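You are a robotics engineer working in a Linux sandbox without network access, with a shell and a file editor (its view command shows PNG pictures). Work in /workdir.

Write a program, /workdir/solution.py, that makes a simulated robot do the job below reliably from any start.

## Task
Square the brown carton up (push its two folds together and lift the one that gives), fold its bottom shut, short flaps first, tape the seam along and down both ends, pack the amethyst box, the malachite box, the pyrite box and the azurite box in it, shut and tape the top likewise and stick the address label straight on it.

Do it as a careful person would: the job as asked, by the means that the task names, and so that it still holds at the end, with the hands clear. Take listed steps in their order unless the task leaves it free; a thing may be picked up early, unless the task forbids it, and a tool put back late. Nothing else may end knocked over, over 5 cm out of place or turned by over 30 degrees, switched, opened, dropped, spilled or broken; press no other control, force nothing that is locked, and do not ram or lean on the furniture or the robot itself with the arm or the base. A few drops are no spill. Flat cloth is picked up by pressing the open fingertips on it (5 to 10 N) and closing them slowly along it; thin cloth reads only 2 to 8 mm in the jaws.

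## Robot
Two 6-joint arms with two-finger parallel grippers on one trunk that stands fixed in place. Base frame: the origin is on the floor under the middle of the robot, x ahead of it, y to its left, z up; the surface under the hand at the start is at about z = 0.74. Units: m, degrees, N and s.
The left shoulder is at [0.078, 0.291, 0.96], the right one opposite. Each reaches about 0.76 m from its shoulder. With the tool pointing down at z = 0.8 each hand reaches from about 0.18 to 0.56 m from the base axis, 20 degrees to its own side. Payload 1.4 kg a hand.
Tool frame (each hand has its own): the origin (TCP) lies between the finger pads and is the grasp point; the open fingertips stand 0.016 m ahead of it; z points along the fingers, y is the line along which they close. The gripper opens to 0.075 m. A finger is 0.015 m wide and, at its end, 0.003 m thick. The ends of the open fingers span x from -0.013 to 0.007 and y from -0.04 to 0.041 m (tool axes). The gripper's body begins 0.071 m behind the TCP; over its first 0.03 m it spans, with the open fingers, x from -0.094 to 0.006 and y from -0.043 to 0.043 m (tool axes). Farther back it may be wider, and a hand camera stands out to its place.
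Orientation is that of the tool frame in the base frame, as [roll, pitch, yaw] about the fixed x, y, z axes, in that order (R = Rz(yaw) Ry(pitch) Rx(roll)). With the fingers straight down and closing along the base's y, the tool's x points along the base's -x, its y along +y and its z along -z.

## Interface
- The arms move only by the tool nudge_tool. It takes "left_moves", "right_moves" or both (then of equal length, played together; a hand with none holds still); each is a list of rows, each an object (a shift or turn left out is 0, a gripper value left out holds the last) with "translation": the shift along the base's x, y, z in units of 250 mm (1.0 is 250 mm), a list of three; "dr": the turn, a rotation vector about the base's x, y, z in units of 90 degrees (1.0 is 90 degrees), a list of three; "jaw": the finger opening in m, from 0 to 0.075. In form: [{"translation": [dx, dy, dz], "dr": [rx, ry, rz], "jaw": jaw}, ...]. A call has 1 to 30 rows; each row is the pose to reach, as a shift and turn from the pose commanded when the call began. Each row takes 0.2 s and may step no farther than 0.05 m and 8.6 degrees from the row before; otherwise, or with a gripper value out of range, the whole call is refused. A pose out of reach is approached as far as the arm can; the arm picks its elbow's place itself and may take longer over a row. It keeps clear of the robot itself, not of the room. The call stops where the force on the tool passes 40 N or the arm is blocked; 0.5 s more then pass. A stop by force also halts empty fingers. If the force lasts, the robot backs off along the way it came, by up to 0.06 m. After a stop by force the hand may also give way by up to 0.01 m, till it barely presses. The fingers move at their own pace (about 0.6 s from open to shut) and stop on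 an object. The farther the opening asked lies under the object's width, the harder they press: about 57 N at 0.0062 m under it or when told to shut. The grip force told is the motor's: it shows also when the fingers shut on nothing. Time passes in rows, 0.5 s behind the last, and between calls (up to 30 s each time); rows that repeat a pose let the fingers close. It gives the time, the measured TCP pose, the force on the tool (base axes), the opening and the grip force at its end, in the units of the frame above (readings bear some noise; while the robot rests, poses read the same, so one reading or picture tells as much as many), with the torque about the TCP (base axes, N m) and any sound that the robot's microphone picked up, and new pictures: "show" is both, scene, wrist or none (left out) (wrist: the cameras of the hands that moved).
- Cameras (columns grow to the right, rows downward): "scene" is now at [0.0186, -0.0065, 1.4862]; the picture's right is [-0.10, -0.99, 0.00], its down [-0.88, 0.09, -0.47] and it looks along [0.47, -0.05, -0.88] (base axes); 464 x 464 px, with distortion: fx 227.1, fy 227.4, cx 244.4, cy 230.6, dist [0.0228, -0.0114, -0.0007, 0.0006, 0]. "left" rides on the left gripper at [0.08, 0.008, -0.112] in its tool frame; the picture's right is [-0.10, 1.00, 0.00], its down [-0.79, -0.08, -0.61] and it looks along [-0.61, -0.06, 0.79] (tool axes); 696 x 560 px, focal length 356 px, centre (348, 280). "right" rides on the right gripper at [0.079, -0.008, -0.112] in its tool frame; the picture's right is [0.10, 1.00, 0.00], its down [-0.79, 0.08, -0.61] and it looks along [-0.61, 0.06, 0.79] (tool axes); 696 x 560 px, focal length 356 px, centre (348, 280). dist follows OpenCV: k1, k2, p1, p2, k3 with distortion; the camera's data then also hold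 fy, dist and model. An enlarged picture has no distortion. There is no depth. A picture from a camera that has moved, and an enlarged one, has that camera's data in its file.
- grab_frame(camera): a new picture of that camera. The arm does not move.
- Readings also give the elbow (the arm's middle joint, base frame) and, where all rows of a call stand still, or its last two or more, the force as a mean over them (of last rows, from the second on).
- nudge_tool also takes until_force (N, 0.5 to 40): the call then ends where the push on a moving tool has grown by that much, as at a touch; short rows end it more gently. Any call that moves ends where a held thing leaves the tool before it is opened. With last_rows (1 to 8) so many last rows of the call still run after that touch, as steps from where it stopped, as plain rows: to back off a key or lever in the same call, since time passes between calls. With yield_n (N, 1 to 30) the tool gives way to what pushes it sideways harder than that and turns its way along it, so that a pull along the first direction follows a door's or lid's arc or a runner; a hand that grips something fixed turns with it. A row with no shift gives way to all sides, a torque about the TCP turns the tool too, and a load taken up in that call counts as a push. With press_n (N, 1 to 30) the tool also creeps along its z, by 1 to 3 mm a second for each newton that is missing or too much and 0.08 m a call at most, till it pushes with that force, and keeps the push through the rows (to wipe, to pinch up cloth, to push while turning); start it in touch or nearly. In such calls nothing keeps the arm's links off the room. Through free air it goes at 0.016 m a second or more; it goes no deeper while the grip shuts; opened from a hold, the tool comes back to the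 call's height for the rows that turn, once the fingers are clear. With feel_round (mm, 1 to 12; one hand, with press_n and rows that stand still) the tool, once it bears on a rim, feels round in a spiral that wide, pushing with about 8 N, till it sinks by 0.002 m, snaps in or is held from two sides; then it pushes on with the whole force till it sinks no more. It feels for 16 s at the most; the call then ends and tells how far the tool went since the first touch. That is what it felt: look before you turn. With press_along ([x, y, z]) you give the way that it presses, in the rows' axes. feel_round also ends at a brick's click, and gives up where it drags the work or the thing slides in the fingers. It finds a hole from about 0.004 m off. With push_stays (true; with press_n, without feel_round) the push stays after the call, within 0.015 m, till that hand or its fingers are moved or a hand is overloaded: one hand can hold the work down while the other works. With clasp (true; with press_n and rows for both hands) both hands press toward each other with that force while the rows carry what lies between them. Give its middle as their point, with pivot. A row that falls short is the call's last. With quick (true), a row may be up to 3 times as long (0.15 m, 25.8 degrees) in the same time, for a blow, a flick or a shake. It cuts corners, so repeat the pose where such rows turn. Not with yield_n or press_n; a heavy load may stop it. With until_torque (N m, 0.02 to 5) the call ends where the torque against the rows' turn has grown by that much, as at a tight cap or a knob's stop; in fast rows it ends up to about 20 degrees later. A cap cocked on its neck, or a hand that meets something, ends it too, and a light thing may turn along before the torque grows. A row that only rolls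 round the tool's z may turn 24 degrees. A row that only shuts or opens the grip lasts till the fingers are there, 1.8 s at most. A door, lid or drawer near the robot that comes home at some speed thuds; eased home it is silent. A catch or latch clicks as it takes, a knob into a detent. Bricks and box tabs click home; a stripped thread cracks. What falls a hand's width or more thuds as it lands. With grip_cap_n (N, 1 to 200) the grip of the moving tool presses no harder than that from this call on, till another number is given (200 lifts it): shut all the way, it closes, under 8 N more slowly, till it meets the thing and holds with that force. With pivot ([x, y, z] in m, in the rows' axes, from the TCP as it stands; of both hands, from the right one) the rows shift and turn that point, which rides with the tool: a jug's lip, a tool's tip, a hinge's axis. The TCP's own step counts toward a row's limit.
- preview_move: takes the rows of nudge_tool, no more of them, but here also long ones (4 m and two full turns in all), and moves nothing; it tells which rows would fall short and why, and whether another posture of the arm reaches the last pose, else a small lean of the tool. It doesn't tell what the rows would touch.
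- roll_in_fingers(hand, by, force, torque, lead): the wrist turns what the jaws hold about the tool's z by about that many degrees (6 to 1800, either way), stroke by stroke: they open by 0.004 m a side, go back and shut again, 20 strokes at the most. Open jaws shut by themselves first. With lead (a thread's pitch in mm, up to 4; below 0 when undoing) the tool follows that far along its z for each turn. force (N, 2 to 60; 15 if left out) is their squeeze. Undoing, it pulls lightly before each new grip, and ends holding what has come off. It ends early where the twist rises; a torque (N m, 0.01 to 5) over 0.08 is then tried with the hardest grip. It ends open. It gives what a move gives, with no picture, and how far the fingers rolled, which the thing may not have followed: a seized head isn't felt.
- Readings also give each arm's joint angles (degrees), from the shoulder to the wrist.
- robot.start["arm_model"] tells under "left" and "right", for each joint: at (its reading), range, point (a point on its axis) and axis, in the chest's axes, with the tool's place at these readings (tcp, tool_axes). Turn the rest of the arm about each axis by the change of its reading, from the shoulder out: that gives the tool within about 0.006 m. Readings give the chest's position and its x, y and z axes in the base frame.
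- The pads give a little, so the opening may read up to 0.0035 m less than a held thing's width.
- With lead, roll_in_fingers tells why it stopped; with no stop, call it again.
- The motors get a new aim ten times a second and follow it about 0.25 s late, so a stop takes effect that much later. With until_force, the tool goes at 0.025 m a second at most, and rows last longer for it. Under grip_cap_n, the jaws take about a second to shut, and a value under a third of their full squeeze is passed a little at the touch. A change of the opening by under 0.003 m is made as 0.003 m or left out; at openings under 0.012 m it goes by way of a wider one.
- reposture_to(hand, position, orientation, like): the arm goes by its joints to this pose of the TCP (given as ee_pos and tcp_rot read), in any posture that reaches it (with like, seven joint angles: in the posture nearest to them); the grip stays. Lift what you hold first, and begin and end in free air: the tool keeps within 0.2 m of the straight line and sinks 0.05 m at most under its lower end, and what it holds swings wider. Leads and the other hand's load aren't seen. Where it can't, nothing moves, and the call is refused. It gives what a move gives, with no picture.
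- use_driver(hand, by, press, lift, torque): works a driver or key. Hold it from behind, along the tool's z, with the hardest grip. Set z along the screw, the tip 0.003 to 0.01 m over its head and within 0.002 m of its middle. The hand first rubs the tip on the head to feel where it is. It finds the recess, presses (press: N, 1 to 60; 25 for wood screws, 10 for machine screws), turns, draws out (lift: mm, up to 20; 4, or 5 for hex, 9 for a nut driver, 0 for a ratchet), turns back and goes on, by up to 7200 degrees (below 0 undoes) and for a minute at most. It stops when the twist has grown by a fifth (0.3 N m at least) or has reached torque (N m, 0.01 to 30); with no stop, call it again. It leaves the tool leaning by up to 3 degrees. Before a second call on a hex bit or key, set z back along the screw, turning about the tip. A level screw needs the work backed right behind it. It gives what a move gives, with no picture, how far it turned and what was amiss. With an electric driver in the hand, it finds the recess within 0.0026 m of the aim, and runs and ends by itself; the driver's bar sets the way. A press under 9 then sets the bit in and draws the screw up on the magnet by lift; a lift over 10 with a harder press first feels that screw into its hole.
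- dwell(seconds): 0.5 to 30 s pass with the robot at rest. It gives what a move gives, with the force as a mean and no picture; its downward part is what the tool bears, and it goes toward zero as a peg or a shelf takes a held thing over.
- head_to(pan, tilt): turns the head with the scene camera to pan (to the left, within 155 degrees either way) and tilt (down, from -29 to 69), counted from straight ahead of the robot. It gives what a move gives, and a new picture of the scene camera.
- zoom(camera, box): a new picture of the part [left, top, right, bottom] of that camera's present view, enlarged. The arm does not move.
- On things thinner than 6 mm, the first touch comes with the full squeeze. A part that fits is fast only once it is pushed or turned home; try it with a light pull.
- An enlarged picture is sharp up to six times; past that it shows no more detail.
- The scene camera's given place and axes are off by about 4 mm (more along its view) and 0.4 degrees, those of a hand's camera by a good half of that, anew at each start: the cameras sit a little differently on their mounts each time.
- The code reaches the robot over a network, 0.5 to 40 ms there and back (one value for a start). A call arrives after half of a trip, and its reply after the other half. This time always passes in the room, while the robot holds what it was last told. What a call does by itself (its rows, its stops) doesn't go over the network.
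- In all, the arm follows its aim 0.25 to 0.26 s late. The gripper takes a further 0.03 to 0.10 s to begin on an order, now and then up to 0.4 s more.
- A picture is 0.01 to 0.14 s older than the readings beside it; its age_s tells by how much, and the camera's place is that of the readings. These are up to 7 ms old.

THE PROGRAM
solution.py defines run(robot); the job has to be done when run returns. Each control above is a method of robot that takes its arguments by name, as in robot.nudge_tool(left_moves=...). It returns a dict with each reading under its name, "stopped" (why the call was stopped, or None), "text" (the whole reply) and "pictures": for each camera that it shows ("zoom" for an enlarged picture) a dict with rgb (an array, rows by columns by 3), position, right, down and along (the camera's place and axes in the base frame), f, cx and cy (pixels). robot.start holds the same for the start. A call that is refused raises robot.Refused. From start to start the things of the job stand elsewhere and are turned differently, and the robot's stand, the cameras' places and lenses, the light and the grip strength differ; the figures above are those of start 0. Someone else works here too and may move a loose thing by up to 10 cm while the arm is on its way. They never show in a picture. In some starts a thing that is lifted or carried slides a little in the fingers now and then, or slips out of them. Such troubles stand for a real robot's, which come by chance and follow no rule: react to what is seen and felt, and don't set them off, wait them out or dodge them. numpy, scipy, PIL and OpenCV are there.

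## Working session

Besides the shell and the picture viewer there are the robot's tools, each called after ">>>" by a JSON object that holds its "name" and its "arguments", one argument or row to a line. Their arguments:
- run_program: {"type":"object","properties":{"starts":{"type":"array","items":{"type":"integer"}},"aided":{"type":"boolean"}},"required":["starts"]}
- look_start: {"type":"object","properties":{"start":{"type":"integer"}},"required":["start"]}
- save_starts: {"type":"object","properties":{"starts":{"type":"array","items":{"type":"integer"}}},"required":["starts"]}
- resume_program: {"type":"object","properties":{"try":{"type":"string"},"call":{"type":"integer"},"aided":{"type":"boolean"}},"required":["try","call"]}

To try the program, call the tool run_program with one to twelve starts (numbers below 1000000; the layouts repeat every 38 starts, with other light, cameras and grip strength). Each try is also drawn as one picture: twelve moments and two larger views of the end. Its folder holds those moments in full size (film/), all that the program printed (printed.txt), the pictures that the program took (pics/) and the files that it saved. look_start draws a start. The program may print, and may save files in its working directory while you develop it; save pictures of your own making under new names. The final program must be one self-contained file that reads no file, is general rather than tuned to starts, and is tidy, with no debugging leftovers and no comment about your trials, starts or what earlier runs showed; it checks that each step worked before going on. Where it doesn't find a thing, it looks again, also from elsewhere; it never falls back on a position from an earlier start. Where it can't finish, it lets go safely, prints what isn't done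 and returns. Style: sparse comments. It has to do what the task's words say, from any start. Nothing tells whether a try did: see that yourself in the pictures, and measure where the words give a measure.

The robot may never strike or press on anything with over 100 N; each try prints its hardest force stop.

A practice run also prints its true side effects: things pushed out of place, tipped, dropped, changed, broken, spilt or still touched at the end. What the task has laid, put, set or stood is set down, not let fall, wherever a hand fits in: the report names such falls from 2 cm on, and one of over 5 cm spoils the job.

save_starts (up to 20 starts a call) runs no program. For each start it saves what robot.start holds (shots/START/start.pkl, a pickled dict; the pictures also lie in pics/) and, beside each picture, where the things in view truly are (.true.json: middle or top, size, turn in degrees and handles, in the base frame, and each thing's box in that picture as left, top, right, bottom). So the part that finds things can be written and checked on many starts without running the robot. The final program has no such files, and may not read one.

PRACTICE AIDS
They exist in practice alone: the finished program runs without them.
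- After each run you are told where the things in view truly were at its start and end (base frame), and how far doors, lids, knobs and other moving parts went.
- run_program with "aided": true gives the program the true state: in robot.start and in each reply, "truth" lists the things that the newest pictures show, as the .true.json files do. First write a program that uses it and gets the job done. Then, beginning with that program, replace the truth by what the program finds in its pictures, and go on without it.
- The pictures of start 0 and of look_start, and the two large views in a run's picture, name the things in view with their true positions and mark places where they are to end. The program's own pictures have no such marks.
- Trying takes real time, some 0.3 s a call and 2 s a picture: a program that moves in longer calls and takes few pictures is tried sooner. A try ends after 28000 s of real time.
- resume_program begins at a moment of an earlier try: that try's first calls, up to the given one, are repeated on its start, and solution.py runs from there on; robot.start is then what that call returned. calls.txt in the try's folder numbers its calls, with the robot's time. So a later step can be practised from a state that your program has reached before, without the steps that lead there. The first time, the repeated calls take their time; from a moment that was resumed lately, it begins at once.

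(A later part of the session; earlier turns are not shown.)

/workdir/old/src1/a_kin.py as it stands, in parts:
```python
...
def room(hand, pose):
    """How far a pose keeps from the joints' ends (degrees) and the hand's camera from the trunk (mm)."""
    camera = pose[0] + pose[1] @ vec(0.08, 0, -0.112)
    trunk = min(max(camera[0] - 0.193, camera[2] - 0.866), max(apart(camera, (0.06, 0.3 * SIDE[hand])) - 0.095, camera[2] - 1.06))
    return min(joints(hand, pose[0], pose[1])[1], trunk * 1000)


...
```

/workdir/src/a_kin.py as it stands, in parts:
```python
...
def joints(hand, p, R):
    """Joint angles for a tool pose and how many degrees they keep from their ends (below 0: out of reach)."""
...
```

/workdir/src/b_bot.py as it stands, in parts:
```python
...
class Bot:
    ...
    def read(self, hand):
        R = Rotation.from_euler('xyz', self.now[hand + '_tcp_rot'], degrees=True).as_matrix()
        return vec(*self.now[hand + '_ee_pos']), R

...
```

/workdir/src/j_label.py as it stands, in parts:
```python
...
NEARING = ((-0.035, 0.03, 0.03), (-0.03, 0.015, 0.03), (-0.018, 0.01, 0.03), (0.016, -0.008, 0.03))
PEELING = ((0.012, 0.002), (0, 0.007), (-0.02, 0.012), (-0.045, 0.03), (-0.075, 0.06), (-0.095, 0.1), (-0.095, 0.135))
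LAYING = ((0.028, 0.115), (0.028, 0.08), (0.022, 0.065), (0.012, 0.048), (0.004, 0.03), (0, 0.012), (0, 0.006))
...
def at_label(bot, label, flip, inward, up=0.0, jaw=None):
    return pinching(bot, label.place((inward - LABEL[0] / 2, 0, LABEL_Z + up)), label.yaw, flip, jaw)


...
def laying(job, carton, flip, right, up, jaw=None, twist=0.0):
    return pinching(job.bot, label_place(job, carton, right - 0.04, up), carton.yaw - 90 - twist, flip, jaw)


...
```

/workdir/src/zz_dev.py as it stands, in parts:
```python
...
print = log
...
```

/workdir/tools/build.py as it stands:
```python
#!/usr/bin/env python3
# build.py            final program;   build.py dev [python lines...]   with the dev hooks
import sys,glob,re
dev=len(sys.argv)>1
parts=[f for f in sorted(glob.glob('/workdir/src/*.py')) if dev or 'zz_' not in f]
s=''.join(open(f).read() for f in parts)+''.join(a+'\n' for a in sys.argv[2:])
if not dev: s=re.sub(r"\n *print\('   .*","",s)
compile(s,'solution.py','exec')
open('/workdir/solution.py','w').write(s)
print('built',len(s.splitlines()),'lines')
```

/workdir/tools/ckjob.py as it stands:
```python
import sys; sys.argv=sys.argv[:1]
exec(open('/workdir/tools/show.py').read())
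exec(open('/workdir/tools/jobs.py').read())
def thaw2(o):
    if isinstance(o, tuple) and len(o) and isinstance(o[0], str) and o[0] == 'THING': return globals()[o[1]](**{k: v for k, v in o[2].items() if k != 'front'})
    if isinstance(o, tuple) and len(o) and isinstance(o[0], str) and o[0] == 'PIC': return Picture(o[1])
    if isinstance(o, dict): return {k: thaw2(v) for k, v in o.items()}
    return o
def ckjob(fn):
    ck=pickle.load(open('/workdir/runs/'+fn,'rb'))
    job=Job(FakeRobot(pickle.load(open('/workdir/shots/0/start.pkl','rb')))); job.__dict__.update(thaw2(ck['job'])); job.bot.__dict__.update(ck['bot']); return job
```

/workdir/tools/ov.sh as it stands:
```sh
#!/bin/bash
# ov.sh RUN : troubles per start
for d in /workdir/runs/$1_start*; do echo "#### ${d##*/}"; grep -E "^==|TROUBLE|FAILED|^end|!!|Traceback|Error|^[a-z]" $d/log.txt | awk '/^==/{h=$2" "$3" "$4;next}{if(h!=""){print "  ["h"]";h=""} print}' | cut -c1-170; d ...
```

```bash
cd /workdir && cp src/* old/src11/ && python3 tools/build.py dev && tail -1 solution.py | cut -c1-150; ls /tmp/*.py | tr '\n' ' '; cat src/i_tape.py
```

```text
built 2791 lines
TIPS = 0; ONLY_BOXES = False; DROP = [None, 0]; DROPS = 0; CHANCE = 0.6; SEED = 0; LAST = 99; CHEAT = False; FORCE = None
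/tmp/a.py /tmp/b.py /tmp/c.py /tmp/dev_solution.py /tmp/e.py /tmp/e1.py /tmp/e2.py /tmp/e3.py /tmp/e4.py /tmp/e5.py /tmp/e6.py /tmp/g.py /tmp/g2.py /tmp/g3.py /tmp/g4.py /tmp/g5.py /tmp/g6.py /tmp/g7.py /tmp/g8.py /tmp/h1.py /tmp/lab.py /tmp/lay.py /tmp/low.py /tmp/p.py /tmp/pr.py /tmp/probe.py /tmp/pt.py /tmp/pt2.py /tmp/pt3.py /tmp/q.py /tmp/r.py /tmp/sw.py /tmp/sw2.py /tmp/sw3.py /tmp/t.py /tmp/t1.py /tmp/t2.py /tmp/t3.py /tmp/t4.py /tmp/t5.py /tmp/t6.py /tmp/v.py /tmp/x.py /tmp/x1.py 

# -------------------------------------------------------------------- tape

GUN_WEIGHT, GUN_BALANCE = UP * 4.5, vec(0.02, -0.005, -0.003)
# How a fallen gun is held so that it tips on towards its plate; then how the hand swings off it, and how far it tips to its right.
NEXT_LIE = {'flipped': 'rising', 'roller up': 'tipping right', 'roller down': 'tipping left'}
RELEASE = {'rising': (-35, 0), 'tipping right': (-50, 0.028), 'tipping left': (50, -0.028)}
GUN_BALLS = np.array([(*(ROLL + heading(a) * 0.028), 0.028) for a in range(0, 360, 60)]
                     + [(0.105, -0.025, 0, 0.028), (0.135, -0.04, 0, 0.028), (0.14, -0.005, 0, 0.028)]
                     + [(x, -0.017, 0, 0.015) for x in (-0.14, -0.11)])


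@dataclass(frozen=True, eq=False)
class GunGrip:
    """Where the right hand holds the gun, and its axes, in those of the gun; how wide that is there."""
    at: np.ndarray
    axes: np.ndarray
    width: float = 0.021

    def opening(self, play):
        return min(self.width + play, 0.075)

    def pose(self, bot, origin, G, jaw=None, push=None):
        """Without a push the table bears the gun."""
        P, R = origin + G @ self.at, G @ self.axes
        if push is None:
            return {'right': bot.pose('right', P, R, jaw, np.zeros(3))}
        torque = np.cross(G @ (ROLLER - self.at), push) + np.cross(G @ (GUN_BALANCE - self.at), GUN_WEIGHT)
        return {'right': bot.pose('right', P, R, jaw, np.zeros(3), push + GUN_WEIGHT, torque)}

    def over(self, bot, gun, off=0.0, jaw=None, held=False):
        """So high over a gun that lies there, or holding it so high over that place."""
        return self.pose(bot, gun.at(up=off), gun.axes, jaw, np.zeros(3) if held else None)

    def leaving(self, bot, gun):
        """From a tilted gun the lower finger first swings out from under the handle."""
        if gun.lie not in RELEASE:
            return [self.over(bot, gun, 0.06)]
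        swing, aside = RELEASE[gun.lie]
        axes, fallen = rot(EX, swing) @ self.axes, replace(gun, centre=gun.centre + gun.right * aside)
        return [GunGrip(level(self.at) - axes[:, 2] * back, axes).over(bot, fallen, jaw=self.opening(0.04)) for back in (0, 0.07)]

    def reach(self, bot, gun):
        return least_room(self.over(bot, gun), self.over(bot, gun, 0.05, held=True), *self.leaving(bot, gun))

    def margin(self, job, gun):
        arm = job.bot.sweep(self.over(job.bot, gun, jaw=self.opening(0.029)), *self.leaving(job.bot, gun)[1:])
        close = [TABLE_TOP] + (gun.blocks()[1:] if self.at[0] < 0 else [])
        return min(self.reach(job.bot, gun), 10, 1000 * gap(*arm, close) + 12, 500 * gap(*arm, job.blocks(job.gun)) + 6)

    def in_hand(self, point):
        return (point - self.at) @ self.axes


def grips_for(lie, places, width, sides=(0,)):
    return [GunGrip(vec(*at), Gun(np.zeros(3), 0, lie).tilt.T @ down(0, lean, side) @ rot(UP, turn), width)
            for side in sides for at in places for turn in (0, 180) for lean in (20, 8, 32, -4, 44, -16, -28, -40)]


BY_HANDLE = {lie: grips_for(lie, [(along, -0.017, high) for along in (-0.07, -0.09)], *how) for lie, high, *how in
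             (('flat', 0, 0.021, (0, 15, -15)), ('flipped', -0.008, 0.021), ('roller up', 0, 0.034), ('roller down', 0, 0.034))}
BY_ROLL = {lie: grips_for(lie, [ROLL + EY * high], 0.053, (0, 12, -12)) for lie, high in (('roller up', -0.032), ('roller down', 0.026))}
# The wrist can bring the gun to the carton only with this grip, and it takes that only on a gun that points well to the left.
WORKING = GunGrip(vec(-0.055, -0.017, 0), down(0, 12) @ rot(UP, 180))


def take_gun(job, grip):
    bot = job.bot
    job.travel(grip.over(bot, job.gun, 0.06, grip.opening(0.039)))
    bot.settle('right')
    seen, score = fit(job.look_from('right'), job.gun, 0.022, 10, 0.012 * (job.gun.lie == 'flat'))
    print('   gun', round(score, 2), mm(seen.centre - job.gun.centre), round(seen.yaw - job.gun.yaw))
    if score < (0.4 if seen.lie == 'flat' else 0.3):
        raise Trouble('the tape gun is not where it was')
    bot.go(grip.over(bot, seen, 0.025))
    bot.settle('right')
    bot.go(grip.over(bot, seen), step=0.012)
    if abs(bot.grip('right', 0, rows=6, grip_cap_n=200) - grip.width) > 0.002 + 0.15 * grip.width:
        bot.grip('right', grip.opening(0.039))
        raise Trouble('the tape gun is not in the fingers')
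    job.gun, job.gun_grip, job.gun_from = None, grip, job.gun
    bot.load['right'] = (np.column_stack([grip.in_hand(GUN_BALLS[:, :3]), GUN_BALLS[:, 3]]),)
    bot.go(grip.over(bot, seen, 0.005, held=True), grip.over(bot, seen, 0.03, held=True), step=0.015)


def carry_gun(job, origin, G):
    """Keeps it close over the table and to the right of the carton, so that it can't fall far; else it goes over all things."""
    bot, grip, radii = job.bot, job.gun_grip, GUN_BALLS[:, 3]
    goal = grip.pose(bot, origin, G, push=np.zeros(3))
    path = joint_path('right', bot.read('right'), grip.pose(bot, origin, G)['right'], 16)[:-1]

    def detour(height, aside):
        way, least = [], np.inf
        for i, (p, R) in enumerate(path):
            axes, leeway = R @ grip.axes.T, 0.035 * min(i + 1, len(path) - i)
            middle, balls = p - bot.offset['right'] - axes @ grip.at, GUN_BALLS[:, :3] @ axes.T
            middle += UP * np.clip(height - (middle[2] + balls[:, 2] - radii).min(), -leeway, 3 * leeway)
            middle -= EY * next((d for d in np.arange(0, min(aside, leeway), 0.01)
                                 if gap(middle + balls - EY * d, radii, job.carton.blocks()) > 0.03), min(aside, leeway))
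            way.append(grip.pose(bot, middle, axes, push=np.zeros(3)))
            least = min(least, gap(middle + balls, radii, job.blocks()))
        return min(least_room(*way) - 3, 1000 * min(least - 0.012, gap(*bot.sweep(*way[1:-1]), job.blocks())), 0), way
    ways = (detour(TABLE + height, aside) for height, aside in ((0.032, 0.1), (0.032, 0.04), (0.08, 0.06), (0.2, 0)))
    bot.go(*max(ways, key=lambda rated: rated[0])[1], goal, step=0.03)


def put_gun(job, there):
    bot, grip = job.bot, job.gun_grip
    carry_gun(job, there.at(up=0.03), there.axes)
    bot.go(grip.over(bot, there, 0.002, held=True), grip.over(bot, there), step=0.008)
    bot.load['right'] = ()
    job.gun, job.gun_grip = there, None
    bot.grip('right', grip.opening(0.019 if there.lie in RELEASE else 0.039))
    bot.go(*grip.leaving(bot, there), step=0.02)


def see_gun(job):
    job.park('right')
    job.gun = job.find('tape gun', find_gun, job.gun, 0.45)


def room_round(job, gun):
    """How far a gun that lay so would keep from the other things and from the table's edge."""
    middles = gun.at(GUN_BALLS[:, :3])
    return min(gap(middles, GUN_BALLS[:, 3], job.blocks(job.gun)), gun.at(ROLL)[0] - job.table_from - 0.04, 0.58 - middles[:9, 0].max())


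def handiness(job, gun):
    return max(grip.margin(job, gun) for grip in BY_HANDLE[gun.lie][:32])


def lay_anew(job, grips, lie):
    """Sets the gun down in this lie, where there is room and its handle is within reach."""
    lying = job.gun

    def merit(gun):
        fallen = Gun(gun.centre + gun.right * RELEASE[lie][1] * 2, gun.yaw) if lie in RELEASE else gun
        return (200 * min(room_round(job, gun), room_round(job, fallen), 0.04) - 10 * apart(gun.centre, lying.centre)
                - 0.01 * abs(wrap(gun.yaw - lying.yaw)) - 60 * max(0, apart(gun.at(HANDLE), (0.06, -0.3)) - 0.47))
    spots = [lying.centre] + [vec(x, y, 0) for x in (0.42, 0.47, 0.52) for y in (-0.38, -0.44, -0.5)]
    places = {gun: merit(gun) + (0 if lie in RELEASE else handiness(job, gun)) for yaw in range(0, 360, 24)
              for gun in sorted((Gun(P, lying.yaw + yaw, lie) for P in spots), key=merit)[-3:]}
    grips = sorted(((grip.margin(job, lying), grip) for grip in grips), key=lambda rated: -rated[0])[:14]
    _, grip, there = max(((min(margin, grip.margin(job, gun)) + worth, grip, gun)
                          for gun, worth in places.items() for margin, grip in grips), key=lambda plan: plan[0])
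    print('   roll', round(grip.margin(job, lying)), round(grip.margin(job, there)), mm(there.centre[:2]), round(wrap(there.yaw)), mm(grip.at), np.round(grip.axes[:, 2], 2))
    take_gun(job, grip)
    put_gun(job, there)


def right_gun(job):
    """Brings a fallen gun within reach and, a quarter turn at a time, on to its plate."""
    def merit(shift):
        moved = replace(job.gun, centre=job.gun.centre + shift)
        return min(handiness(job, moved), 1000 * room_round(job, moved))
    for _ in range(7):
        lie = job.gun.lie
        print('   lies', job.gun.lie, mm(job.gun.centre[:2]), round(job.gun.yaw), tgun(job.bot))
        if any(grip.margin(job, job.gun) > 2 for grip in BY_HANDLE[lie]):
            if lie == 'flat':
                return
            lay_anew(job, BY_HANDLE[lie], NEXT_LIE[lie])
        elif lie in BY_ROLL:
            lay_anew(job, BY_ROLL[lie], lie)
        else:
            shift = max((heading(a) * d for a in range(0, 360, 45) for d in (0.06, 0.12)), key=merit)
            drag(job, ['right'], job.gun, job.gun.at(ROLL, 0.031), shift, 10)
        see_gun(job)
    raise Trouble('the tape gun cannot be set right')


def move_gun(job, there):
    """Where no grip serves both places, it turns the gun as far as one can and takes it anew."""
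    for _ in range(4):
        right_gun(job)
        stops = [replace(there, yaw=there.yaw + part * wrap(job.gun.yaw - there.yaw)) for part in (0, 0.3, 0.5, 0.7, 0.9)]
        grips = [(grip.margin(job, job.gun), grip) for grip in BY_HANDLE['flat']]
        for stop in stops:
            margin, grip = max(((min(margin, grip.margin(job, stop)), grip) for margin, grip in grips), key=lambda rated: rated[0])
            if margin > 2:
                break
        else:
            raise Trouble('the tape gun is out of reach')
        take_gun(job, grip)
        put_gun(job, stop)
        if stop is stops[0]:
            return
    raise Trouble('the tape gun cannot be brought round')


def gun_stand(job):
    """Where the gun lies between its uses."""
    def cost(gun):
        return (max(0, 12 - WORKING.reach(job.bot, gun)) + max(0, 12 - BY_HANDLE['flat'][0].reach(job.bot, gun)) + 0.02 * gun.yaw
                + 200 * max(0, 0.26 - distance(job.spot, gun)) + 300 * max(0, job.table_from + 0.08 - gun.centre[0])
                + 300 * max(0, 0.07 - min(distance(gun.place(part), job.carton) for part in (ROLL, ROLLER)))
                + 10 * apart(gun.centre, job.gun_home.centre))
    return min((Gun(vec(x, y, 0), yaw) for x in np.arange(0.38, 0.57, 0.03) for y in np.arange(-0.53, -0.35, 0.03)
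                for yaw in (42, 50, 60)), key=cost)


def head_down(carton, right, up):
    """The gun's middle and axes with its roller at this place in the plane of the seam."""
    G = rot(carton.ahead, 5) @ np.column_stack([-UP, carton.right, -carton.ahead])
    return carton.at(right, 0, up) - G @ ROLLER, G


def rolling(bot, carton, right, up, push=np.zeros(3), off=np.zeros(3)):
    origin, G = head_down(carton, right, up)
    return WORKING.pose(bot, origin + off, G, push=push)


def holding(bot, carton, up, jaw, force, ahead=0.0):
    """The left hand with a finger on each long flap."""
    return {'left': bot.pose('left', carton.at(-0.01, ahead, up), down(carton.yaw - 90, 40), jaw, vec(-0.003, 0, 0.015), force)}


def press_flaps(job):
    """The open fingers have to come down outside both flaps; where a strip has not taken, they try a little to one side."""
    bot, ahead = job.bot, (-0.004, -0.01, 0.003)[job.strips_lost % 3]
    job.see_carton()
    job.travel(holding(bot, job.carton, 0.08, 0.075, np.zeros(3), ahead))
    bot.settle('left')
    bot.go(*[holding(bot, job.carton, up, jaw, -UP * force, np.interp(up, (0.012, 0.04), (0, ahead))) for up, jaw, force in
             ((0.04, 0.075, 0), (0.034, 0.062, 6), (0.024, 0.048, 11), (0.012, 0.038, 13), (0.002, 0.036, 17))], step=0.008, hold=1)
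    job.see_carton(flaps=SHUT)


def find_bias(job, pic, end, seen):
    """What the roller is off its reading: a light touch on the seam tells its height, and the picture the rest."""
    bot, heights = job.bot, []
    for up in np.arange(0.05, -0.03, -0.007):
        bot.go(rolling(bot, job.carton, 0.05, up, off=end - seen))
        heights.append(bot.point('right', WORKING.in_hand(ROLLER))[2])
        if len(heights) > 3 and heights[-3] - heights[-1] < 0.004:
            bot.go(rolling(bot, job.carton, 0.055, up + 0.04, off=end - seen))
            print('   touch', mm(np.array(heights) - job.carton.hinge))
            return end - pic.point(pic.pixel(seen), end[2] - heights[-1] + job.carton.hinge + CARD + ROLLER_RADIUS)
    raise Trouble('the roller does not meet the carton')


def stroke(job):
    """Rolls out to the right end, then up its wall, along the seam past the middle and back."""
    bot = job.bot
    wall, top = LENGTH / 2 + 0.0025 + ROLLER_RADIUS, CARD + ROLLER_RADIUS
    carry_gun(job, *head_down(job.carton, 0.2, TABLE + 0.055 - job.carton.hinge))
    press_flaps(job)
    carton, lag = job.carton, np.zeros(3)
    bot.go(rolling(bot, carton, 0.17, -0.03))
    end = bot.point('right', WORKING.in_hand(ROLLER + UP * 0.025))
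    pic = job.look(end, 0.2)
    seen = find_roller(pic, end)
    if seen is None:
        raise Trouble('the roller of the tape gun is not to be seen')
    bot.go(rolling(bot, carton, 0.16, 0.055))
    bias = find_bias(job, pic, end, seen)
    print('   roller', mm(end - seen), mm(bias))

    def miss(right, up):
        return carton.at(right, 0, up) + bias - bot.point('right', WORKING.in_hand(ROLLER))

    def gun(right, up, inward=0.0, downward=0.0):
        return rolling(bot, carton, right, up, -carton.right * inward - UP * downward, bias + lag)

    def both(right, up, inward=0.0, downward=0.0):
        return {**gun(right, up, inward, downward), **holding(bot, carton, 0.002, 0.036, carton.right * inward - UP * 17)}

    def bring(right, up):
        for _ in range(3):
            bot.go(both(right, up), step=0.015)
            if np.linalg.norm(miss(right, up)) < 0.005:
                break
            lag[:] = np.clip(lag + miss(right, up), -0.03, 0.03)
        if np.linalg.norm(miss(right, up)) > 0.018:
            raise Trouble('the tape gun is held up')
        lag[:] = carton.ahead * (lag @ carton.ahead)

    def set_on(right):
        bring(right, top + 0.014)
        bot.go(both(right, top), both(right, top, 0, 7), step=0.008, hold=1)
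    set_on(0.07)
    bot.go(both(0.112, top, 0, 7), both(wall + 0.012, 0, 0, 2), step=0.006)
    bring(wall + 0.015, -0.046)
    bot.go(both(wall, -0.046), both(wall, -0.046, 6.5), step=0.008, hold=1)
    bot.go(both(wall, -0.002, 6.5), step=0.005, hold=1)
    bot.go(both(wall + 0.004, 0), both(wall, top + 0.024), step=0.01)
    set_on(0.08)
    bot.go(both(0.03, top, 1, 7.5), step=0.006)
    bot.go(holding(bot, carton, 0.004, 0.036, -UP * 8), holding(bot, carton, 0.01, 0.036, np.zeros(3)),
           holding(bot, carton, 0.04, 0.036, np.zeros(3)), step=0.015)
    job.park('left')
    # The lower the gun hangs, the sooner its strip ends.
    bot.go(gun(-0.045 - np.clip(1.2 * bias[2], -0.012, 0.015), top, 0, 7.5), step=0.006)
    bot.go(gun(0.095, top, 0, 6.5), step=0.008)
    bot.go(gun(0.095, top), gun(0.11, top + 0.025), gun(0.18, 0.02), step=0.014)


def end_is_taped(job):
    bot, carton = job.bot, job.carton
    job.travel({'right': bot.pose('right', carton.at(0.115, 0, 0.045), down(carton.yaw + 90, 25), 0.075)})
    bot.settle('right')
    close = job.look_from('right')
    job.park()
    pic = job.see_carton()
    print('   seam', np.round(seam_tint(pic, job.carton, np.arange(-0.1, 0.096, 0.015)), 2))
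    return wall_is_taped(close, job.carton) and seam_tint(pic, job.carton, np.arange(-0.01, 0.096, 0.015)).min() > 0.12


def tape_end(job):
    stand = gun_stand(job)
    if job.gun.lie != 'flat' or job.gun.differs(stand, 0.04, 20) or WORKING.reach(job.bot, job.gun) < 3:
        move_gun(job, stand)
        job.see_carton()
    straighten(job)
    job.park('left')
    take_gun(job, WORKING)
    stroke(job)
    put_gun(job, stand)
    if not end_is_taped(job):
        job.strips_lost += 1
        raise Trouble('the tape did not take')


def return_gun(job):
    def is_back(shift, turn):
        see_gun(job)
        return job.gun.lie == 'flat' and not job.gun.differs(job.gun_home, shift, turn)
    if not is_back(0.02, 10):
        # The arm gives under the load and sets it down short of its aim.
        move_gun(job, replace(job.gun_home, centre=job.gun_home.centre + EX * 0.022))
        if not is_back(0.035, 20):
            raise Trouble('the tape gun is not back in its place')
```

>>> {"name": "run_program", "arguments": {
  "starts": [469,460],
  "aided": true
}}

```text
start 469: the program ran to its end; ended at 1469 s after 814 calls; force stops 0; side effects: none; picture: runs/130_start469/film.png
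truly, at the start (base frame, m): amethyst box middle [0.264, 0.085, 0.757], turned -100.0 degrees; brown carton inside top [0.331, -0.167, 0.813], turned -112.0 degrees; malachite box middle [0.274, 0.223, 0.757], turned -19.0 degrees; pyrite box middle [0.416, 0.174, 0.757], turned -50.0 degrees; azurite box middle [0.35, 0.032, 0.757], turned 13.0 degrees; address label middle [0.53, 0.072, 0.815], turned -85.0 degrees; brown carton left bottom flap middle [0.309, -0.12, 0.748], turned to 0.0 degrees (shut 90.0, open 0.0); brown carton front bottom flap middle [0.293, -0.151, 0.742], turned to 0.0 degrees (shut 90.0, open 0.0); brown carton left wall middle [0.383, -0.15, 0.748], turned to 2.0 degrees (shut 90.0, open 0.0); brown carton back bottom flap middle [0.241, -0.281, 0.751], turned to 0.0 degrees (shut 90.0, open 0.0); brown carton left top flap middle [0.458, -0.179, 0.748], turned to 0.0 degrees (shut 90.0, open 0.0); brown carton back wall middle [0.319, -0.312, 0.751], turned to 178.0 degrees (shut 90.0, open 0.0); brown carton front top flap middle [0.448, -0.213, 0.742], turned to 0.0 degrees (shut 90.0, open 0.0); brown carton back top flap middle [0.396, -0.343, 0.751], turned to 0.0 degrees (shut 90.0, open 0.0); label feeder middle [0.556, 0.074, 0.777], turned -85.0 degrees
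truly, at the end (base frame, m): brown carton middle [0.438, -0.082, 0.79], turned -89.0 degrees; amethyst box middle [0.404, -0.076, 0.76], turned -179.0 degrees; brown carton inside top [0.366, -0.083, 0.748], turned -89.0 degrees; malachite box middle [0.329, -0.066, 0.762], turned 1.0 degrees; pyrite box middle [0.405, -0.131, 0.764], turned -179.0 degrees; azurite box middle [0.332, -0.116, 0.764], turned 2.0 degrees; address label middle [0.53, 0.072, 0.815], turned -85.0 degrees; red tape gun middle [0.465, -0.529, 0.769], turned 43.0 degrees; brown carton right wall middle [0.367, -0.19, 0.79], turned to 89.6 degrees (shut 90.0, open 0.0); brown carton right top flap middle [0.367, -0.155, 0.831], turned to 95.3 degrees (shut 90.0, open 0.0)
truly, parts that move: brown carton left bottom flap turns from 90 (shut) to 0 (open) degrees: 0 at the start, 0 to 164 on the way, 89.7 at the end; brown carton front bottom flap turns from 90 (shut) to 0 (open) degrees: 0 at the start, -1 to 90.7 on the way, 90 at the end; brown carton left wall turns from 90 (shut) to 0 (open) degrees: 2 at the start, 2 to 135 on the way, 89.6 at the end; brown carton back bottom flap turns from 90 (shut) to 0 (open) degrees: 0 at the start, -7 to 90.7 on the way, 90 at the end; brown carton left top flap turns from 90 (shut) to 0 (open) degrees: 0 at the start, 0 to 161 on the way, 97.8 at the end; brown carton back wall turns from 90 (shut) to 0 (open) degrees: 178 at the start, 45 to 178 on the way, 90.4 at the end; brown carton front top flap turns from 90 (shut) to 0 (open) degrees: 0 at the start, -1.4 to 90.8 on the way, 90.8 at the end; brown carton back top flap turns from 90 (shut) to 0 (open) degrees: 0 at the start, -7.9 to 90.7 on the way, 90.5 at the end

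start 460: the program ran to its end; ended at 1478 s after 835 calls; force stops 0; side effects: none; picture: runs/130_start460/film.png
truly, at the start (base frame, m): brown carton middle [0.43, -0.035, 0.742], turned -90.0 degrees; amethyst box middle [0.335, 0.172, 0.757], turned -85.0 degrees; brown carton inside top [0.387, -0.035, 0.813], turned -90.0 degrees; malachite box middle [0.328, 0.37, 0.757], turned -53.0 degrees; pyrite box middle [0.577, 0.111, 0.757], turned 16.0 degrees; azurite box middle [0.462, 0.319, 0.757], turned -9.0 degrees; address label middle [0.56, 0.22, 0.815], turned -90.0 degrees; brown carton left bottom flap middle [0.35, 0.0, 0.748], turned to 0.0 degrees (shut 90.0, open 0.0); brown carton front bottom flap middle [0.346, -0.035, 0.742], turned to 0.0 degrees (shut 90.0, open 0.0); brown carton back bottom flap middle [0.346, -0.175, 0.751], turned to 0.0 degrees (shut 90.0, open 0.0); brown carton left wall middle [0.429, 0.0, 0.748], turned to 2.0 degrees (shut 90.0, open 0.0); brown carton back wall middle [0.43, -0.175, 0.751], turned to 178.0 degrees (shut 90.0, open 0.0); brown carton left top flap middle [0.509, 0.0, 0.748], turned to 0.0 degrees (shut 90.0, open 0.0); label feeder middle [0.586, 0.22, 0.777], turned -90.0 degrees; brown carton front top flap middle [0.513, -0.035, 0.742], turned to 0.0 degrees (shut 90.0, open 0.0); brown carton back top flap middle [0.513, -0.175, 0.751], turned to 0.0 degrees (shut 90.0, open 0.0)
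truly, at the end (base frame, m): brown carton middle [0.443, -0.064, 0.79], turned -89.0 degrees; address label middle [0.389, -0.07, 0.84], turned -179.0 degrees; red tape gun middle [0.475, -0.406, 0.769], turned 12.0 degrees; brown carton right wall middle [0.373, -0.172, 0.79], turned to 89.8 degrees (shut 90.0, open 0.0); brown carton right top flap middle [0.372, -0.136, 0.831], turned to 94.7 degrees (shut 90.0, open 0.0)
truly, parts that move: brown carton left bottom flap turns from 90 (shut) to 0 (open) degrees: 0 at the start, 0 to 167 on the way, 89.7 at the end; brown carton front bottom flap turns from 90 (shut) to 0 (open) degrees: 0 at the start, 0 to 91.2 on the way, 90 at the end; brown carton back bottom flap turns from 90 (shut) to 0 (open) degrees: 0 at the start, -8.6 to 91.1 on the way, 90 at the end; brown carton left wall turns from 90 (shut) to 0 (open) degrees: 2 at the start, 2 to 135 on the way, 89.8 at the end; brown carton back wall turns from 90 (shut) to 0 (open) degrees: 178 at the start, 45 to 178 on the way, 90.2 at the end; brown carton left top flap turns from 90 (shut) to 0 (open) degrees: 0 at the start, 0 to 163.7 on the way, 99.3 at the end; brown carton front top flap turns from 90 (shut) to 0 (open) degrees: 0 at the start, -0.2 to 90.8 on the way, 90.7 at the end; brown carton back top flap turns from 90 (shut) to 0 (open) degrees: 0 at the start, -9.6 to 90.7 on the way, 90.6 at the end
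```

```bash
cd /workdir && bash tools/ov.sh 130; sed -n '/== 15/,$p' runs/130_start469/log.txt | cut -c1-200 | head -70
```

```text
#### 130_start460
  [6 tape_end t=299.1]
  TROUBLE: a move ended early: stopped in row 1 (right hand): the held thing left the tool; the commanded pose is now the measured one
  [8 tape_end t=481.9]
  TROUBLE: the roller of the tape gun is not to be seen
  [10 pack t=746.2]
  TROUBLE: a move ended early: stopped in row 5 (left hand): the held thing left the tool; the commanded pose is now the measured one
  TROUBLE: a move ended early: stopped in row 5 (left hand): the held thing left the tool; the commanded pose is now the measured one
  [17 return_gun t=1455.5]
end 1478.2  y-89 t90 W? B?/?/?/? T?/95/?/?
#### 130_start469
  [2 square_up t=15.8]
  TROUBLE: the azurite box cannot be reached
  [15 tape_end t=1121.9]
  TROUBLE: a move ended early: stopped in row 30 (right hand): the held thing left the tool; the commanded pose is now the measured one
  [16 stick_label t=1301.5]
   !! reach travel<travel<take_label<stick_label left -8 [ 46.  55.  73.  11. 129. 126.]
   !! reach travel<travel<take_label<stick_label left -8 [ 46.  55.  73.  11. 129. 126.]
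  TROUBLE: a move fell short: row 1 (row 1: joint 6 at its end (1 is at the shoulder); short by 0.031 m and 4.0 degrees)
   !! reach draw_back<try_to<let_go_safely<recover left 0 [ 42.  52.  75.  12. 127. 118.]
   !! reach grip<draw_back<try_to<let_go_safely<recover left 0 [ 42.  52.  75.  12. 127. 118.]
   !! reach travel<travel<take_label<stick_label left -8 [ 46.  55.  73.  11. 129. 126.]
   !! reach travel<travel<take_label<stick_label left -8 [ 46.  55.  73.  11. 129. 126.]
  TROUBLE: a move fell short: row 1 (row 1: joint 6 at its end (1 is at the shoulder); short by 0.031 m and 4.0 degrees)
   !! reach draw_back<try_to<let_go_safely<recover left 0 [ 41.  52.  76.  11. 127. 118.]
   !! reach grip<draw_back<try_to<let_go_safely<recover left 0 [ 41.  52.  76.  11. 127. 118.]
   !! reach travel<travel<take_label<stick_label left -8 [ 46.  55.  73.  11. 129. 126.]
   !! reach travel<travel<take_label<stick_label left -8 [ 46.  55.  73.  11. 129. 126.]
  TROUBLE: a move fell short: row 1 (row 1: joint 6 at its end (1 is at the shoulder); short by 0.032 m and 4.0 degrees)
   !! reach draw_back<try_to<let_go_safely<recover left 1 [ 41.  51.  77.  10. 127. 117.]
   !! reach grip<draw_back<try_to<let_go_safely<recover left 1 [ 41.  51.  77.  10. 127. 117.]
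   !! reach travel<travel<take_label<stick_label left -8 [ 46.  55.  73.  11. 129. 126.]
   !! reach travel<travel<take_label<stick_label left -8 [ 46.  55.  73.  11. 129. 126.]
  TROUBLE: a move fell short: row 1 (row 1: joint 6 at its end (1 is at the shoulder); short by 0.032 m and 4.0 degrees)
   !! reach draw_back<try_to<let_go_safely<recover left 0 [ 42.  51.  76.  11. 127. 118.]
   !! reach grip<draw_back<try_to<let_go_safely<recover left 0 [ 42.  51.  76.  11. 127. 118.]
   !! reach travel<travel<take_label<stick_label left -8 [ 46.  55.  73.  11. 129. 126.]
   !! reach travel<travel<take_label<stick_label left -8 [ 46.  55.  73.  11. 129. 126.]
  TROUBLE: a move fell short: row 1 (row 1: joint 6 at its end (1 is at the shoulder); short by 0.031 m and 4.0 degrees)
   !! reach draw_back<try_to<let_go_safely<recover left 0 [ 41.  51.  76.  11. 127. 118.]
   !! reach grip<draw_back<try_to<let_go_safely<recover left 0 [ 41.  51.  76.  11. 127. 118.]
   !! reach travel<travel<take_label<stick_label left -8 [ 46.  55.  73.  11. 129. 126.]
   !! reach travel<travel<take_label<stick_label left -8 [ 46.  55.  73.  11. 129. 126.]
  TROUBLE: a move fell short: row 1 (row 1: joint 6 at its end (1 is at the shoulder); short by 0.033 m and 4.0 degrees)
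   !! reach draw_back<try_to<let_go_safely<recover left 1 [ 42.  51.  77.  11. 127. 117.]
   !! reach grip<draw_back<try_to<let_go_safely<recover left 1 [ 42.  51.  77.  11. 127. 117.]
   !! reach travel<travel<take_label<stick_label left -8 [ 46.  55.  73.  11. 129. 126.]
   !! reach travel<travel<take_label<stick_label left -8 [ 46.  55.  73.  11. 129. 126.]
  TROUBLE: a move fell short: row 1 (row 1: joint 6 at its end (1 is at the shoulder); short by 0.032 m and 4.0 degrees)
   !! reach draw_back<try_to<let_go_safely<recover left 1 [ 41.  52.  76.  11. 127. 117.]
   !! reach grip<draw_back<try_to<let_go_safely<recover left 1 [ 41.  52.  76.  11. 127. 117.]
   !! reach travel<travel<take_label<stick_label left -8 [ 46.  55.  73.  11. 129. 126.]
   !! reach travel<travel<take_label<stick_label left -8 [ 46.  55.  73.  11. 129. 126.]
  TROUBLE: a move fell short: row 1 (row 1: joint 6 at its end (1 is at the shoulder); short by 0.031 m and 4.0 degrees)
   !! reach draw_back<try_to<let_go_safely left 0 [ 41.  52.  75.  12. 127. 118.]
   !! reach grip<draw_back<try_to<let_go_safely left 0 [ 41.  52.  75.  12. 127. 118.]
FAILED Trouble('gave up')
== 15 tape_end t=1121.9
   gun 0.75 [1 2 5] 1
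  TROUBLE: a move ended early: stopped in row 30 (right hand): the held thing left the tool; the commanded pose is now the measured one
  1153 see rated<recognise<recover up[364 -61] y8 s0 sc0.47 err  y-83 t90 W? B?/?/?/? T?/?/?/?
  1153 see rated<recognise<recover up[365 -60] y8 s0 sc0.51 err  y-83 t90 W? B?/?/?/? T?/?/?/?
  1153 see rated<recognise<recover up[365 -60] y8 s0 sc0.44 err  y-83 t90 W? B?/?/?/? T?/?/?/?
   lies flat [581 -275] 125 
   gun 0.71 [-8 -2 -7] -1
  1179 see rated<tape_end up[364 -61] y8 s0 sc0.48 err  y-83 t90 W? B?/?/?/? T?/?/?/?
  1184 see rated<hover<take_by_ends<s up[365 -61] y8 s0 sc0.48 err[-1 -3] C[363 -58 790] y-83 t90 W90 B90/90/?/? T98/94/91/91
  1192 see rated<slide<straighten<tap up[369 -86] y1 s0 sc0.47 err[-0 -3] C[367 -83 790] y-90 t90 W90 B90/90/?/? T98/93/91/90
   gun 0.73 [14 -6 2] 3
  1214 see rated<press_flaps<stroke<t up[369 -86] y1 s0 sc0.48 err[-1 -3] C[367 -83 790] y-90 t90 W? B?/90/90/90 T?/93/91/90
  1226 see rated<press_flaps<stroke<t up[368 -86] y1 s0 sc0.52 err[-0 -3] C[366 -83 790] y-89 t90 W90 B90/?/?/90 T98/93/91/90
   touch [47 48 39 32 25 17 11 4 -3 -7 -8 -8]
   roller [-14 9 0] [-2 0 -24]
  1302 see rated<end_is_taped<tape_en up[368 -86] y1 s0 sc0.42 err  y-89 t90 W? B?/?/?/? T?/95/?/?
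   seam [0.24 0.24 0.24 0.26 0.3  0.36 0.41 0.46 0.49 0.52 0.55 0.58 0.59 0.62]
   wall -0.008 0.002 #################################################
== 16 stick_label t=1301.5
   plan [368 -86 0] 1 1
   !! reach travel<travel<take_label<stick_label left -8 [ 46.  55.  73.  11. 129. 126.]
   !! reach travel<travel<take_label<stick_label left -8 [ 46.  55.  73.  11. 129. 126.]
  TROUBLE: a move fell short: row 1 (row 1: joint 6 at its end (1 is at the shoulder); short by 0.031 m and 4.0 degrees)
   !! reach draw_back<try_to<let_go_safely<recover left 0 [ 42.  52.  75.  12. 127. 118.]
   !! reach grip<draw_back<try_to<let_go_safely<recover left 0 [ 42.  52.  75.  12. 127. 118.]
  1319 see rated<recognise<recover up[368 -86] y1 s0 sc0.42 err  y-89 t90 W? B?/?/?/? T?/95/?/?
  1319 see rated<recognise<recover up[368 -86] y1 s0 sc0.46 err  y-89 t90 W? B?/?/?/? T?/95/?/?
  1319 see rated<recognise<recover up[368 -86] y1 s0 sc0.41 err  y-89 t90 W? B?/?/?/? T?/95/?/?
   plan [368 -86 0] 1 1
   !! reach travel<travel<take_label<stick_label left -8 [ 46.  55.  73.  11. 129. 126.]
   !! reach travel<travel<take_label<stick_label left -8 [ 46.  55.  73.  11. 129. 126.]
  TROUBLE: a move fell short: row 1 (row 1: joint 6 at its end (1 is at the shoulder); short by 0.031 m and 4.0 degrees)
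   !! reach draw_back<try_to<let_go_safely<recover left 0 [ 41.  52.  76.  11. 127. 118.]
   !! reach grip<draw_back<try_to<let_go_safely<recover left 0 [ 41.  52.  76.  11. 127. 118.]
  1340 see rated<recognise<recover up[368 -86] y1 s0 sc0.42 err  y-89 t90 W? B?/?/?/? T?/95/?/?
  1340 see rated<recognise<recover up[368 -86] y1 s0 sc0.46 err  y-89 t90 W? B?/?/?/? T?/95/?/?
  1340 see rated<recognise<recover up[368 -86] y1 s0 sc0.41 err  y-89 t90 W? B?/?/?/? T?/95/?/?
   plan [368 -86 0] 1 1
   !! reach travel<travel<take_label<stick_label left -8 [ 46.  55.  73.  11. 129. 126.]
   !! reach travel<travel<take_label<stick_label left -8 [ 46.  55.  73.  11. 129. 126.]
  TROUBLE: a move fell short: row 1 (row 1: joint 6 at its end (1 is at the shoulder); short by 0.032 m and 4.0 degrees)
   !! reach draw_back<try_to<let_go_safely<recover left 1 [ 41.  51.  77.  10. 127. 117.]
   !! reach grip<draw_back<try_to<let_go_safely<recover left 1 [ 41.  51.  77.  10. 127. 117.]
  1361 see rated<recognise<recover up[368 -86] y1 s0 sc0.42 err  y-89 t90 W? B?/?/?/? T?/95/?/?
  1361 see rated<recognise<recover up[368 -86] y1 s0 sc0.45 err  y-89 t90 W? B?/?/?/? T?/95/?/?
  1361 see rated<recognise<recover up[368 -86] y1 s0 sc0.41 err  y-89 t90 W? B?/?/?/? T?/95/?/?
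   plan [368 -86 0] 1 1
   !! reach travel<travel<take_label<stick_label left -8 [ 46.  55.  73.  11. 129. 126.]
   !! reach travel<travel<take_label<stick_label left -8 [ 46.  55.  73.  11. 129. 126.]
  TROUBLE: a move fell short: row 1 (row 1: joint 6 at its end (1 is at the shoulder); short by 0.032 m and 4.0 degrees)
   !! reach draw_back<try_to<let_go_safely<recover left 0 [ 42.  51.  76.  11. 127. 118.]
   !! reach grip<draw_back<try_to<let_go_safely<recover left 0 [ 42.  51.  76.  11. 127. 118.]
  1383 see rated<recognise<recover up[368 -87] y1 s0 sc0.41 err  y-89 t90 W? B?/?/?/? T?/95/?/?
  1383 see rated<recognise<recover up[368 -86] y1 s0 sc0.46 err  y-89 t90 W? B?/?/?/? T?/95/?/?
  1383 see rated<recognise<recover up[368 -87] y1 s0 sc0.41 err  y-89 t90 W? B?/?/?/? T?/95/?/?
   plan [368 -86 0] 1 1
   !! reach travel<travel<take_label<stick_label left -8 [ 46.  55.  73.  11. 129. 126.]
   !! reach travel<travel<take_label<stick_label left -8 [ 46.  55.  73.  11. 129. 126.]
  TROUBLE: a move fell short: row 1 (row 1: joint 6 at its end (1 is at the shoulder); short by 0.031 m and 4.0 degrees)
   !! reach draw_back<try_to<let_go_safely<recover left 0 [ 41.  51.  76.  11. 127. 118.]
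   !! reach grip<draw_back<try_to<let_go_safely<recover left 0 [ 41.  51.  76.  11. 127. 118.]
  1404 see rated<recognise<recover up[368 -86] y1 s0 sc0.41 err  y-89 t90 W? B?/?/?/? T?/95/?/?
  1404 see rated<recognise<recover up[368 -86] y1 s0 sc0.46 err  y-89 t90 W? B?/?/?/? T?/95/?/?
  1404 see rated<recognise<recover up[368 -86] y1 s0 sc0.40 err  y-89 t90 W? B?/?/?/? T?/95/?/?
   plan [368 -86 0] 1 1
   !! reach travel<travel<take_label<stick_label left -8 [ 46.  55.  73.  11. 129. 126.]
   !! reach travel<travel<take_label<stick_label left -8 [ 46.  55.  73.  11. 129. 126.]
  TROUBLE: a move fell short: row 1 (row 1: joint 6 at its end (1 is at the shoulder); short by 0.033 m and 4.0 degrees)
   !! reach draw_back<try_to<let_go_safely<recover left 1 [ 42.  51.  77.  11. 127. 117.]
```

```bash
cd /workdir && cat tools/jobs.py && cat src/a_kin.py | sed -n 50,140p; grep -E "cam|offsets" runs/130_start469/log.txt; cat > /tmp/lp.py <<'EOF'
exec(open('/workdir/tools/ckjob.py').read())
job=ckjob('130_start469/ck_16.pkl'); bot=job.bot
print(job.label, job.spot, job.table_from, job.label_side, bot.offset, job.gun_home)
for flip in (1,-1):
    print(flip,[round(room('left',at_label(bot,job.label,flip,*w)['left'])) for w in NEARING+PEELING])
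    print([np.round(joints('left',*at_label(bot,job.label,flip,*w)['left'][:2])[0]) for w in (NEARING[0],NEARING[3],PEELING[-1])])
    print('lay',[round(room('left',laying(job,job.carton,flip,*w)['left'])) for w in LAYING], np.round(joints('left',*laying(job,job.carton,flip,*LAYING[0])['left'][:2])[0]))
EOF
python3 /tmp/lp.py
```

```text
# exec after vis.py: mkjob(s) = offline Job of a layout (from the saved starts)
import os
exec(open('/workdir/tools/layouts.py').read())
class FakeRobot:
    def __init__(s,st): s.start=st
GUNS=pickle.load(open('/workdir/tools/guns.pkl','rb')) if os.path.exists('/workdir/tools/guns.pkl') else {}
def mkjob(s):
    st=pickle.load(open(f'/workdir/shots/{s}/start.pkl','rb')); job=Job(FakeRobot(st)); d=L[s]
    job.boxes={n:Box(level(d[n+' box']['centre']),wrap(d[n+' box']['yaw'],180)) for n in BOXES}
    t=d['address label']; job.label=Label(level(t['centre']),t['yaw']+90)
    w=d['brown carton back wall']; B=vec(*w['pivot']); u=unit(level(vec(*w['centre'])-B))
    turned=bool(u[1]<0); job.carton=Carton(level(B+u*0.175),yaw_of(u*(-1 if turned else 1))-90,'flat',turned)
    if s in GUNS: job.gun=job.gun_home=Gun(*GUNS[s])
    job.table_from = min(c[0] - np.abs(R[0]) @ half for c, half, R in job.blocks(job.label))
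    if job.gun: job.spot=work_spot(job)
    return job


def angle_of(R):
    return np.degrees(np.linalg.norm(rotvec(R)))


def wrap(deg, period=360.0):
    return (deg + period / 2) % period - period / 2


def heading(deg):
    return vec(cos(deg), sin(deg), 0)


def level(p, z=0.0):
    return vec(p[0], p[1], z)


def apart(p, q):
    return np.hypot(p[0] - q[0], p[1] - q[1])


def yaw_of(v):
    return np.degrees(np.arctan2(v[1], v[0]))


def frame(z, y):
    """Tool axes with the fingers along z, closing as nearly as can be along y."""
    z = unit(z)
    y = unit(y - z * (z @ y))
    return np.column_stack([np.cross(y, z), y, z])


def down(yaw=0.0, lean=0.0, side=0.0):
    """Fingers down, turned by yaw; lean swings the tips ahead, side swings them to the left."""
    return rot(UP, yaw) @ rot(EX, side) @ rot(EY, -lean) @ np.diag([-1.0, 1.0, -1.0])


# -------------------------------------------------------------- kinematics

UPPER, FORE, FORE_BEND, WRIST, TOOL_Z, TOOL_X = 0.264, 0.2522, 13.76, 0.0741, 0.1662, 0.044
LIMITS = np.array([[-148, 173], [-88, 118], [2, 175], [-88, 88], [2, 178], [-118, 118]], float)
SIDE = {'left': 1.0, 'right': -1.0}


def links(hand, q):
    """Shoulder, elbow, wrist, wrist centre, TCP and tool axes at six joint angles."""
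    s = SIDE[hand]
    A = rot(UP, -s * q[0])
    shoulder = vec(0.06, 0.3 * s, 0.96) + A @ vec(0.02, 0, 0)
    elbow = shoulder + A @ rot(EY, q[1]) @ UP * UPPER
    wrist = elbow + A @ rot(EY, q[1] + q[2] - FORE_BEND) @ UP * FORE
    B = A @ rot(EY, q[1] + q[2] + q[3])
    centre = wrist + B @ UP * WRIST
    R = B @ rot(EX, -s * (q[4] - 90)) @ rot(UP, -s * q[5])
    return shoulder, elbow, wrist, centre, centre + R @ vec(TOOL_X, 0, TOOL_Z), R


def joints(hand, p, R):
    """Joint angles for a tool pose and how many degrees they keep from their ends (below 0: out of reach)."""
    s = SIDE[hand]
    w = p - R @ vec(TOOL_X, 0, TOOL_Z) - vec(0.06, 0.3 * s, 0.96)
    az = np.arctan2(w[1], w[0])
    c, n = np.cos(az), np.sin(az)
    M = np.array([[c, n, 0], [-n, c, 0], [0, 0, 1]]) @ R
    pitch = np.arctan2(M[0, 2], M[2, 2])
    if pitch < -np.pi / 2:
        pitch += 2 * np.pi
    swing = np.arcsin(np.clip(M[1, 2], -1, 1))
    roll = np.arctan2(M[1, 0], M[1, 1])
    r = np.hypot(w[0], w[1]) - 0.02 - WRIST * np.sin(pitch)
    h = w[2] - WRIST * np.cos(pitch)
    d = np.hypot(r, h)
    bend = np.arccos(np.clip((d * d - UPPER ** 2 - FORE ** 2) / (2 * UPPER * FORE), -1, 1))
    q1 = np.degrees(np.arctan2(r, h) - np.arctan2(FORE * np.sin(bend), UPPER + FORE * np.cos(bend)))
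    q2 = np.degrees(bend) + FORE_BEND
    q = vec(-s * np.degrees(az), q1, q2, np.degrees(pitch) - q1 - q2, 90 + s * np.degrees(swing), -s * np.degrees(roll))
    return q, min((q - LIMITS[:, 0]).min(), (LIMITS[:, 1] - q).min(), (UPPER + FORE - 0.004 - d) * 1000)


def jacobian(hand, q):
    """Shift and turn of the tool for each radian of each joint."""
    p, R = links(hand, q)[4:]
    cols = []
    for k in range(6):
        p1, R1 = links(hand, q + 0.01 * np.eye(6)[k])[4:]
        cols.append(np.r_[p1 - p, rotvec(R1 @ R.T)] / np.radians(0.01))
    return np.array(cols).T


STIFFNESS = vec(80, 80, 80, 10, 10, 10)
  cam [-3 -0] flat [348 -253] -22 False spot [370 -90] edge 0.2 gun [474 -520] -7
  offsets [-2 1 0] [-2 7 0]
Label(centre=array([0.5361, 0.0718, 0.    ]), yaw=np.float64(4.969033241271973)) [ 0.37 -0.09  0.  ] 0.20174392689645942 1.0 {'left': array([-0.002,  0.001,  0.   ]), 'right': array([-0.0015,  0.0069,  0.    ])} Gun(centre=array([ 0.4737, -0.5199,  0.    ]), yaw=np.float64(-7.034365775532866), lie='flat')
1 [-4, -3, -2, 1, 1, 0, -2, -5, -10, -13, -13]
[array([ 42.,  20., 137., -20., 126., 122.]), array([ 36.,  33., 130., -29., 122., 117.]), array([ 51.,  -4., 133.,  13., 132., 131.])]
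lay [45, 45, 45, 44, 44, 43, 43] [32. 27. 93. 23. 47. 48.]
-1 [46, 47, 48, 50, 50, 49, 47, 46, 43, 42, 42]
[array([ 50.,  30., 119.,  -7., 132., -50.]), array([ 44.,  41., 112., -15., 128., -56.]), array([ 59.,  12., 115.,  22., 136., -40.])]
lay [-7, -7, -8, -9, -10, -11, -11] [  39.   13.  114.   12.   52. -125.]
```

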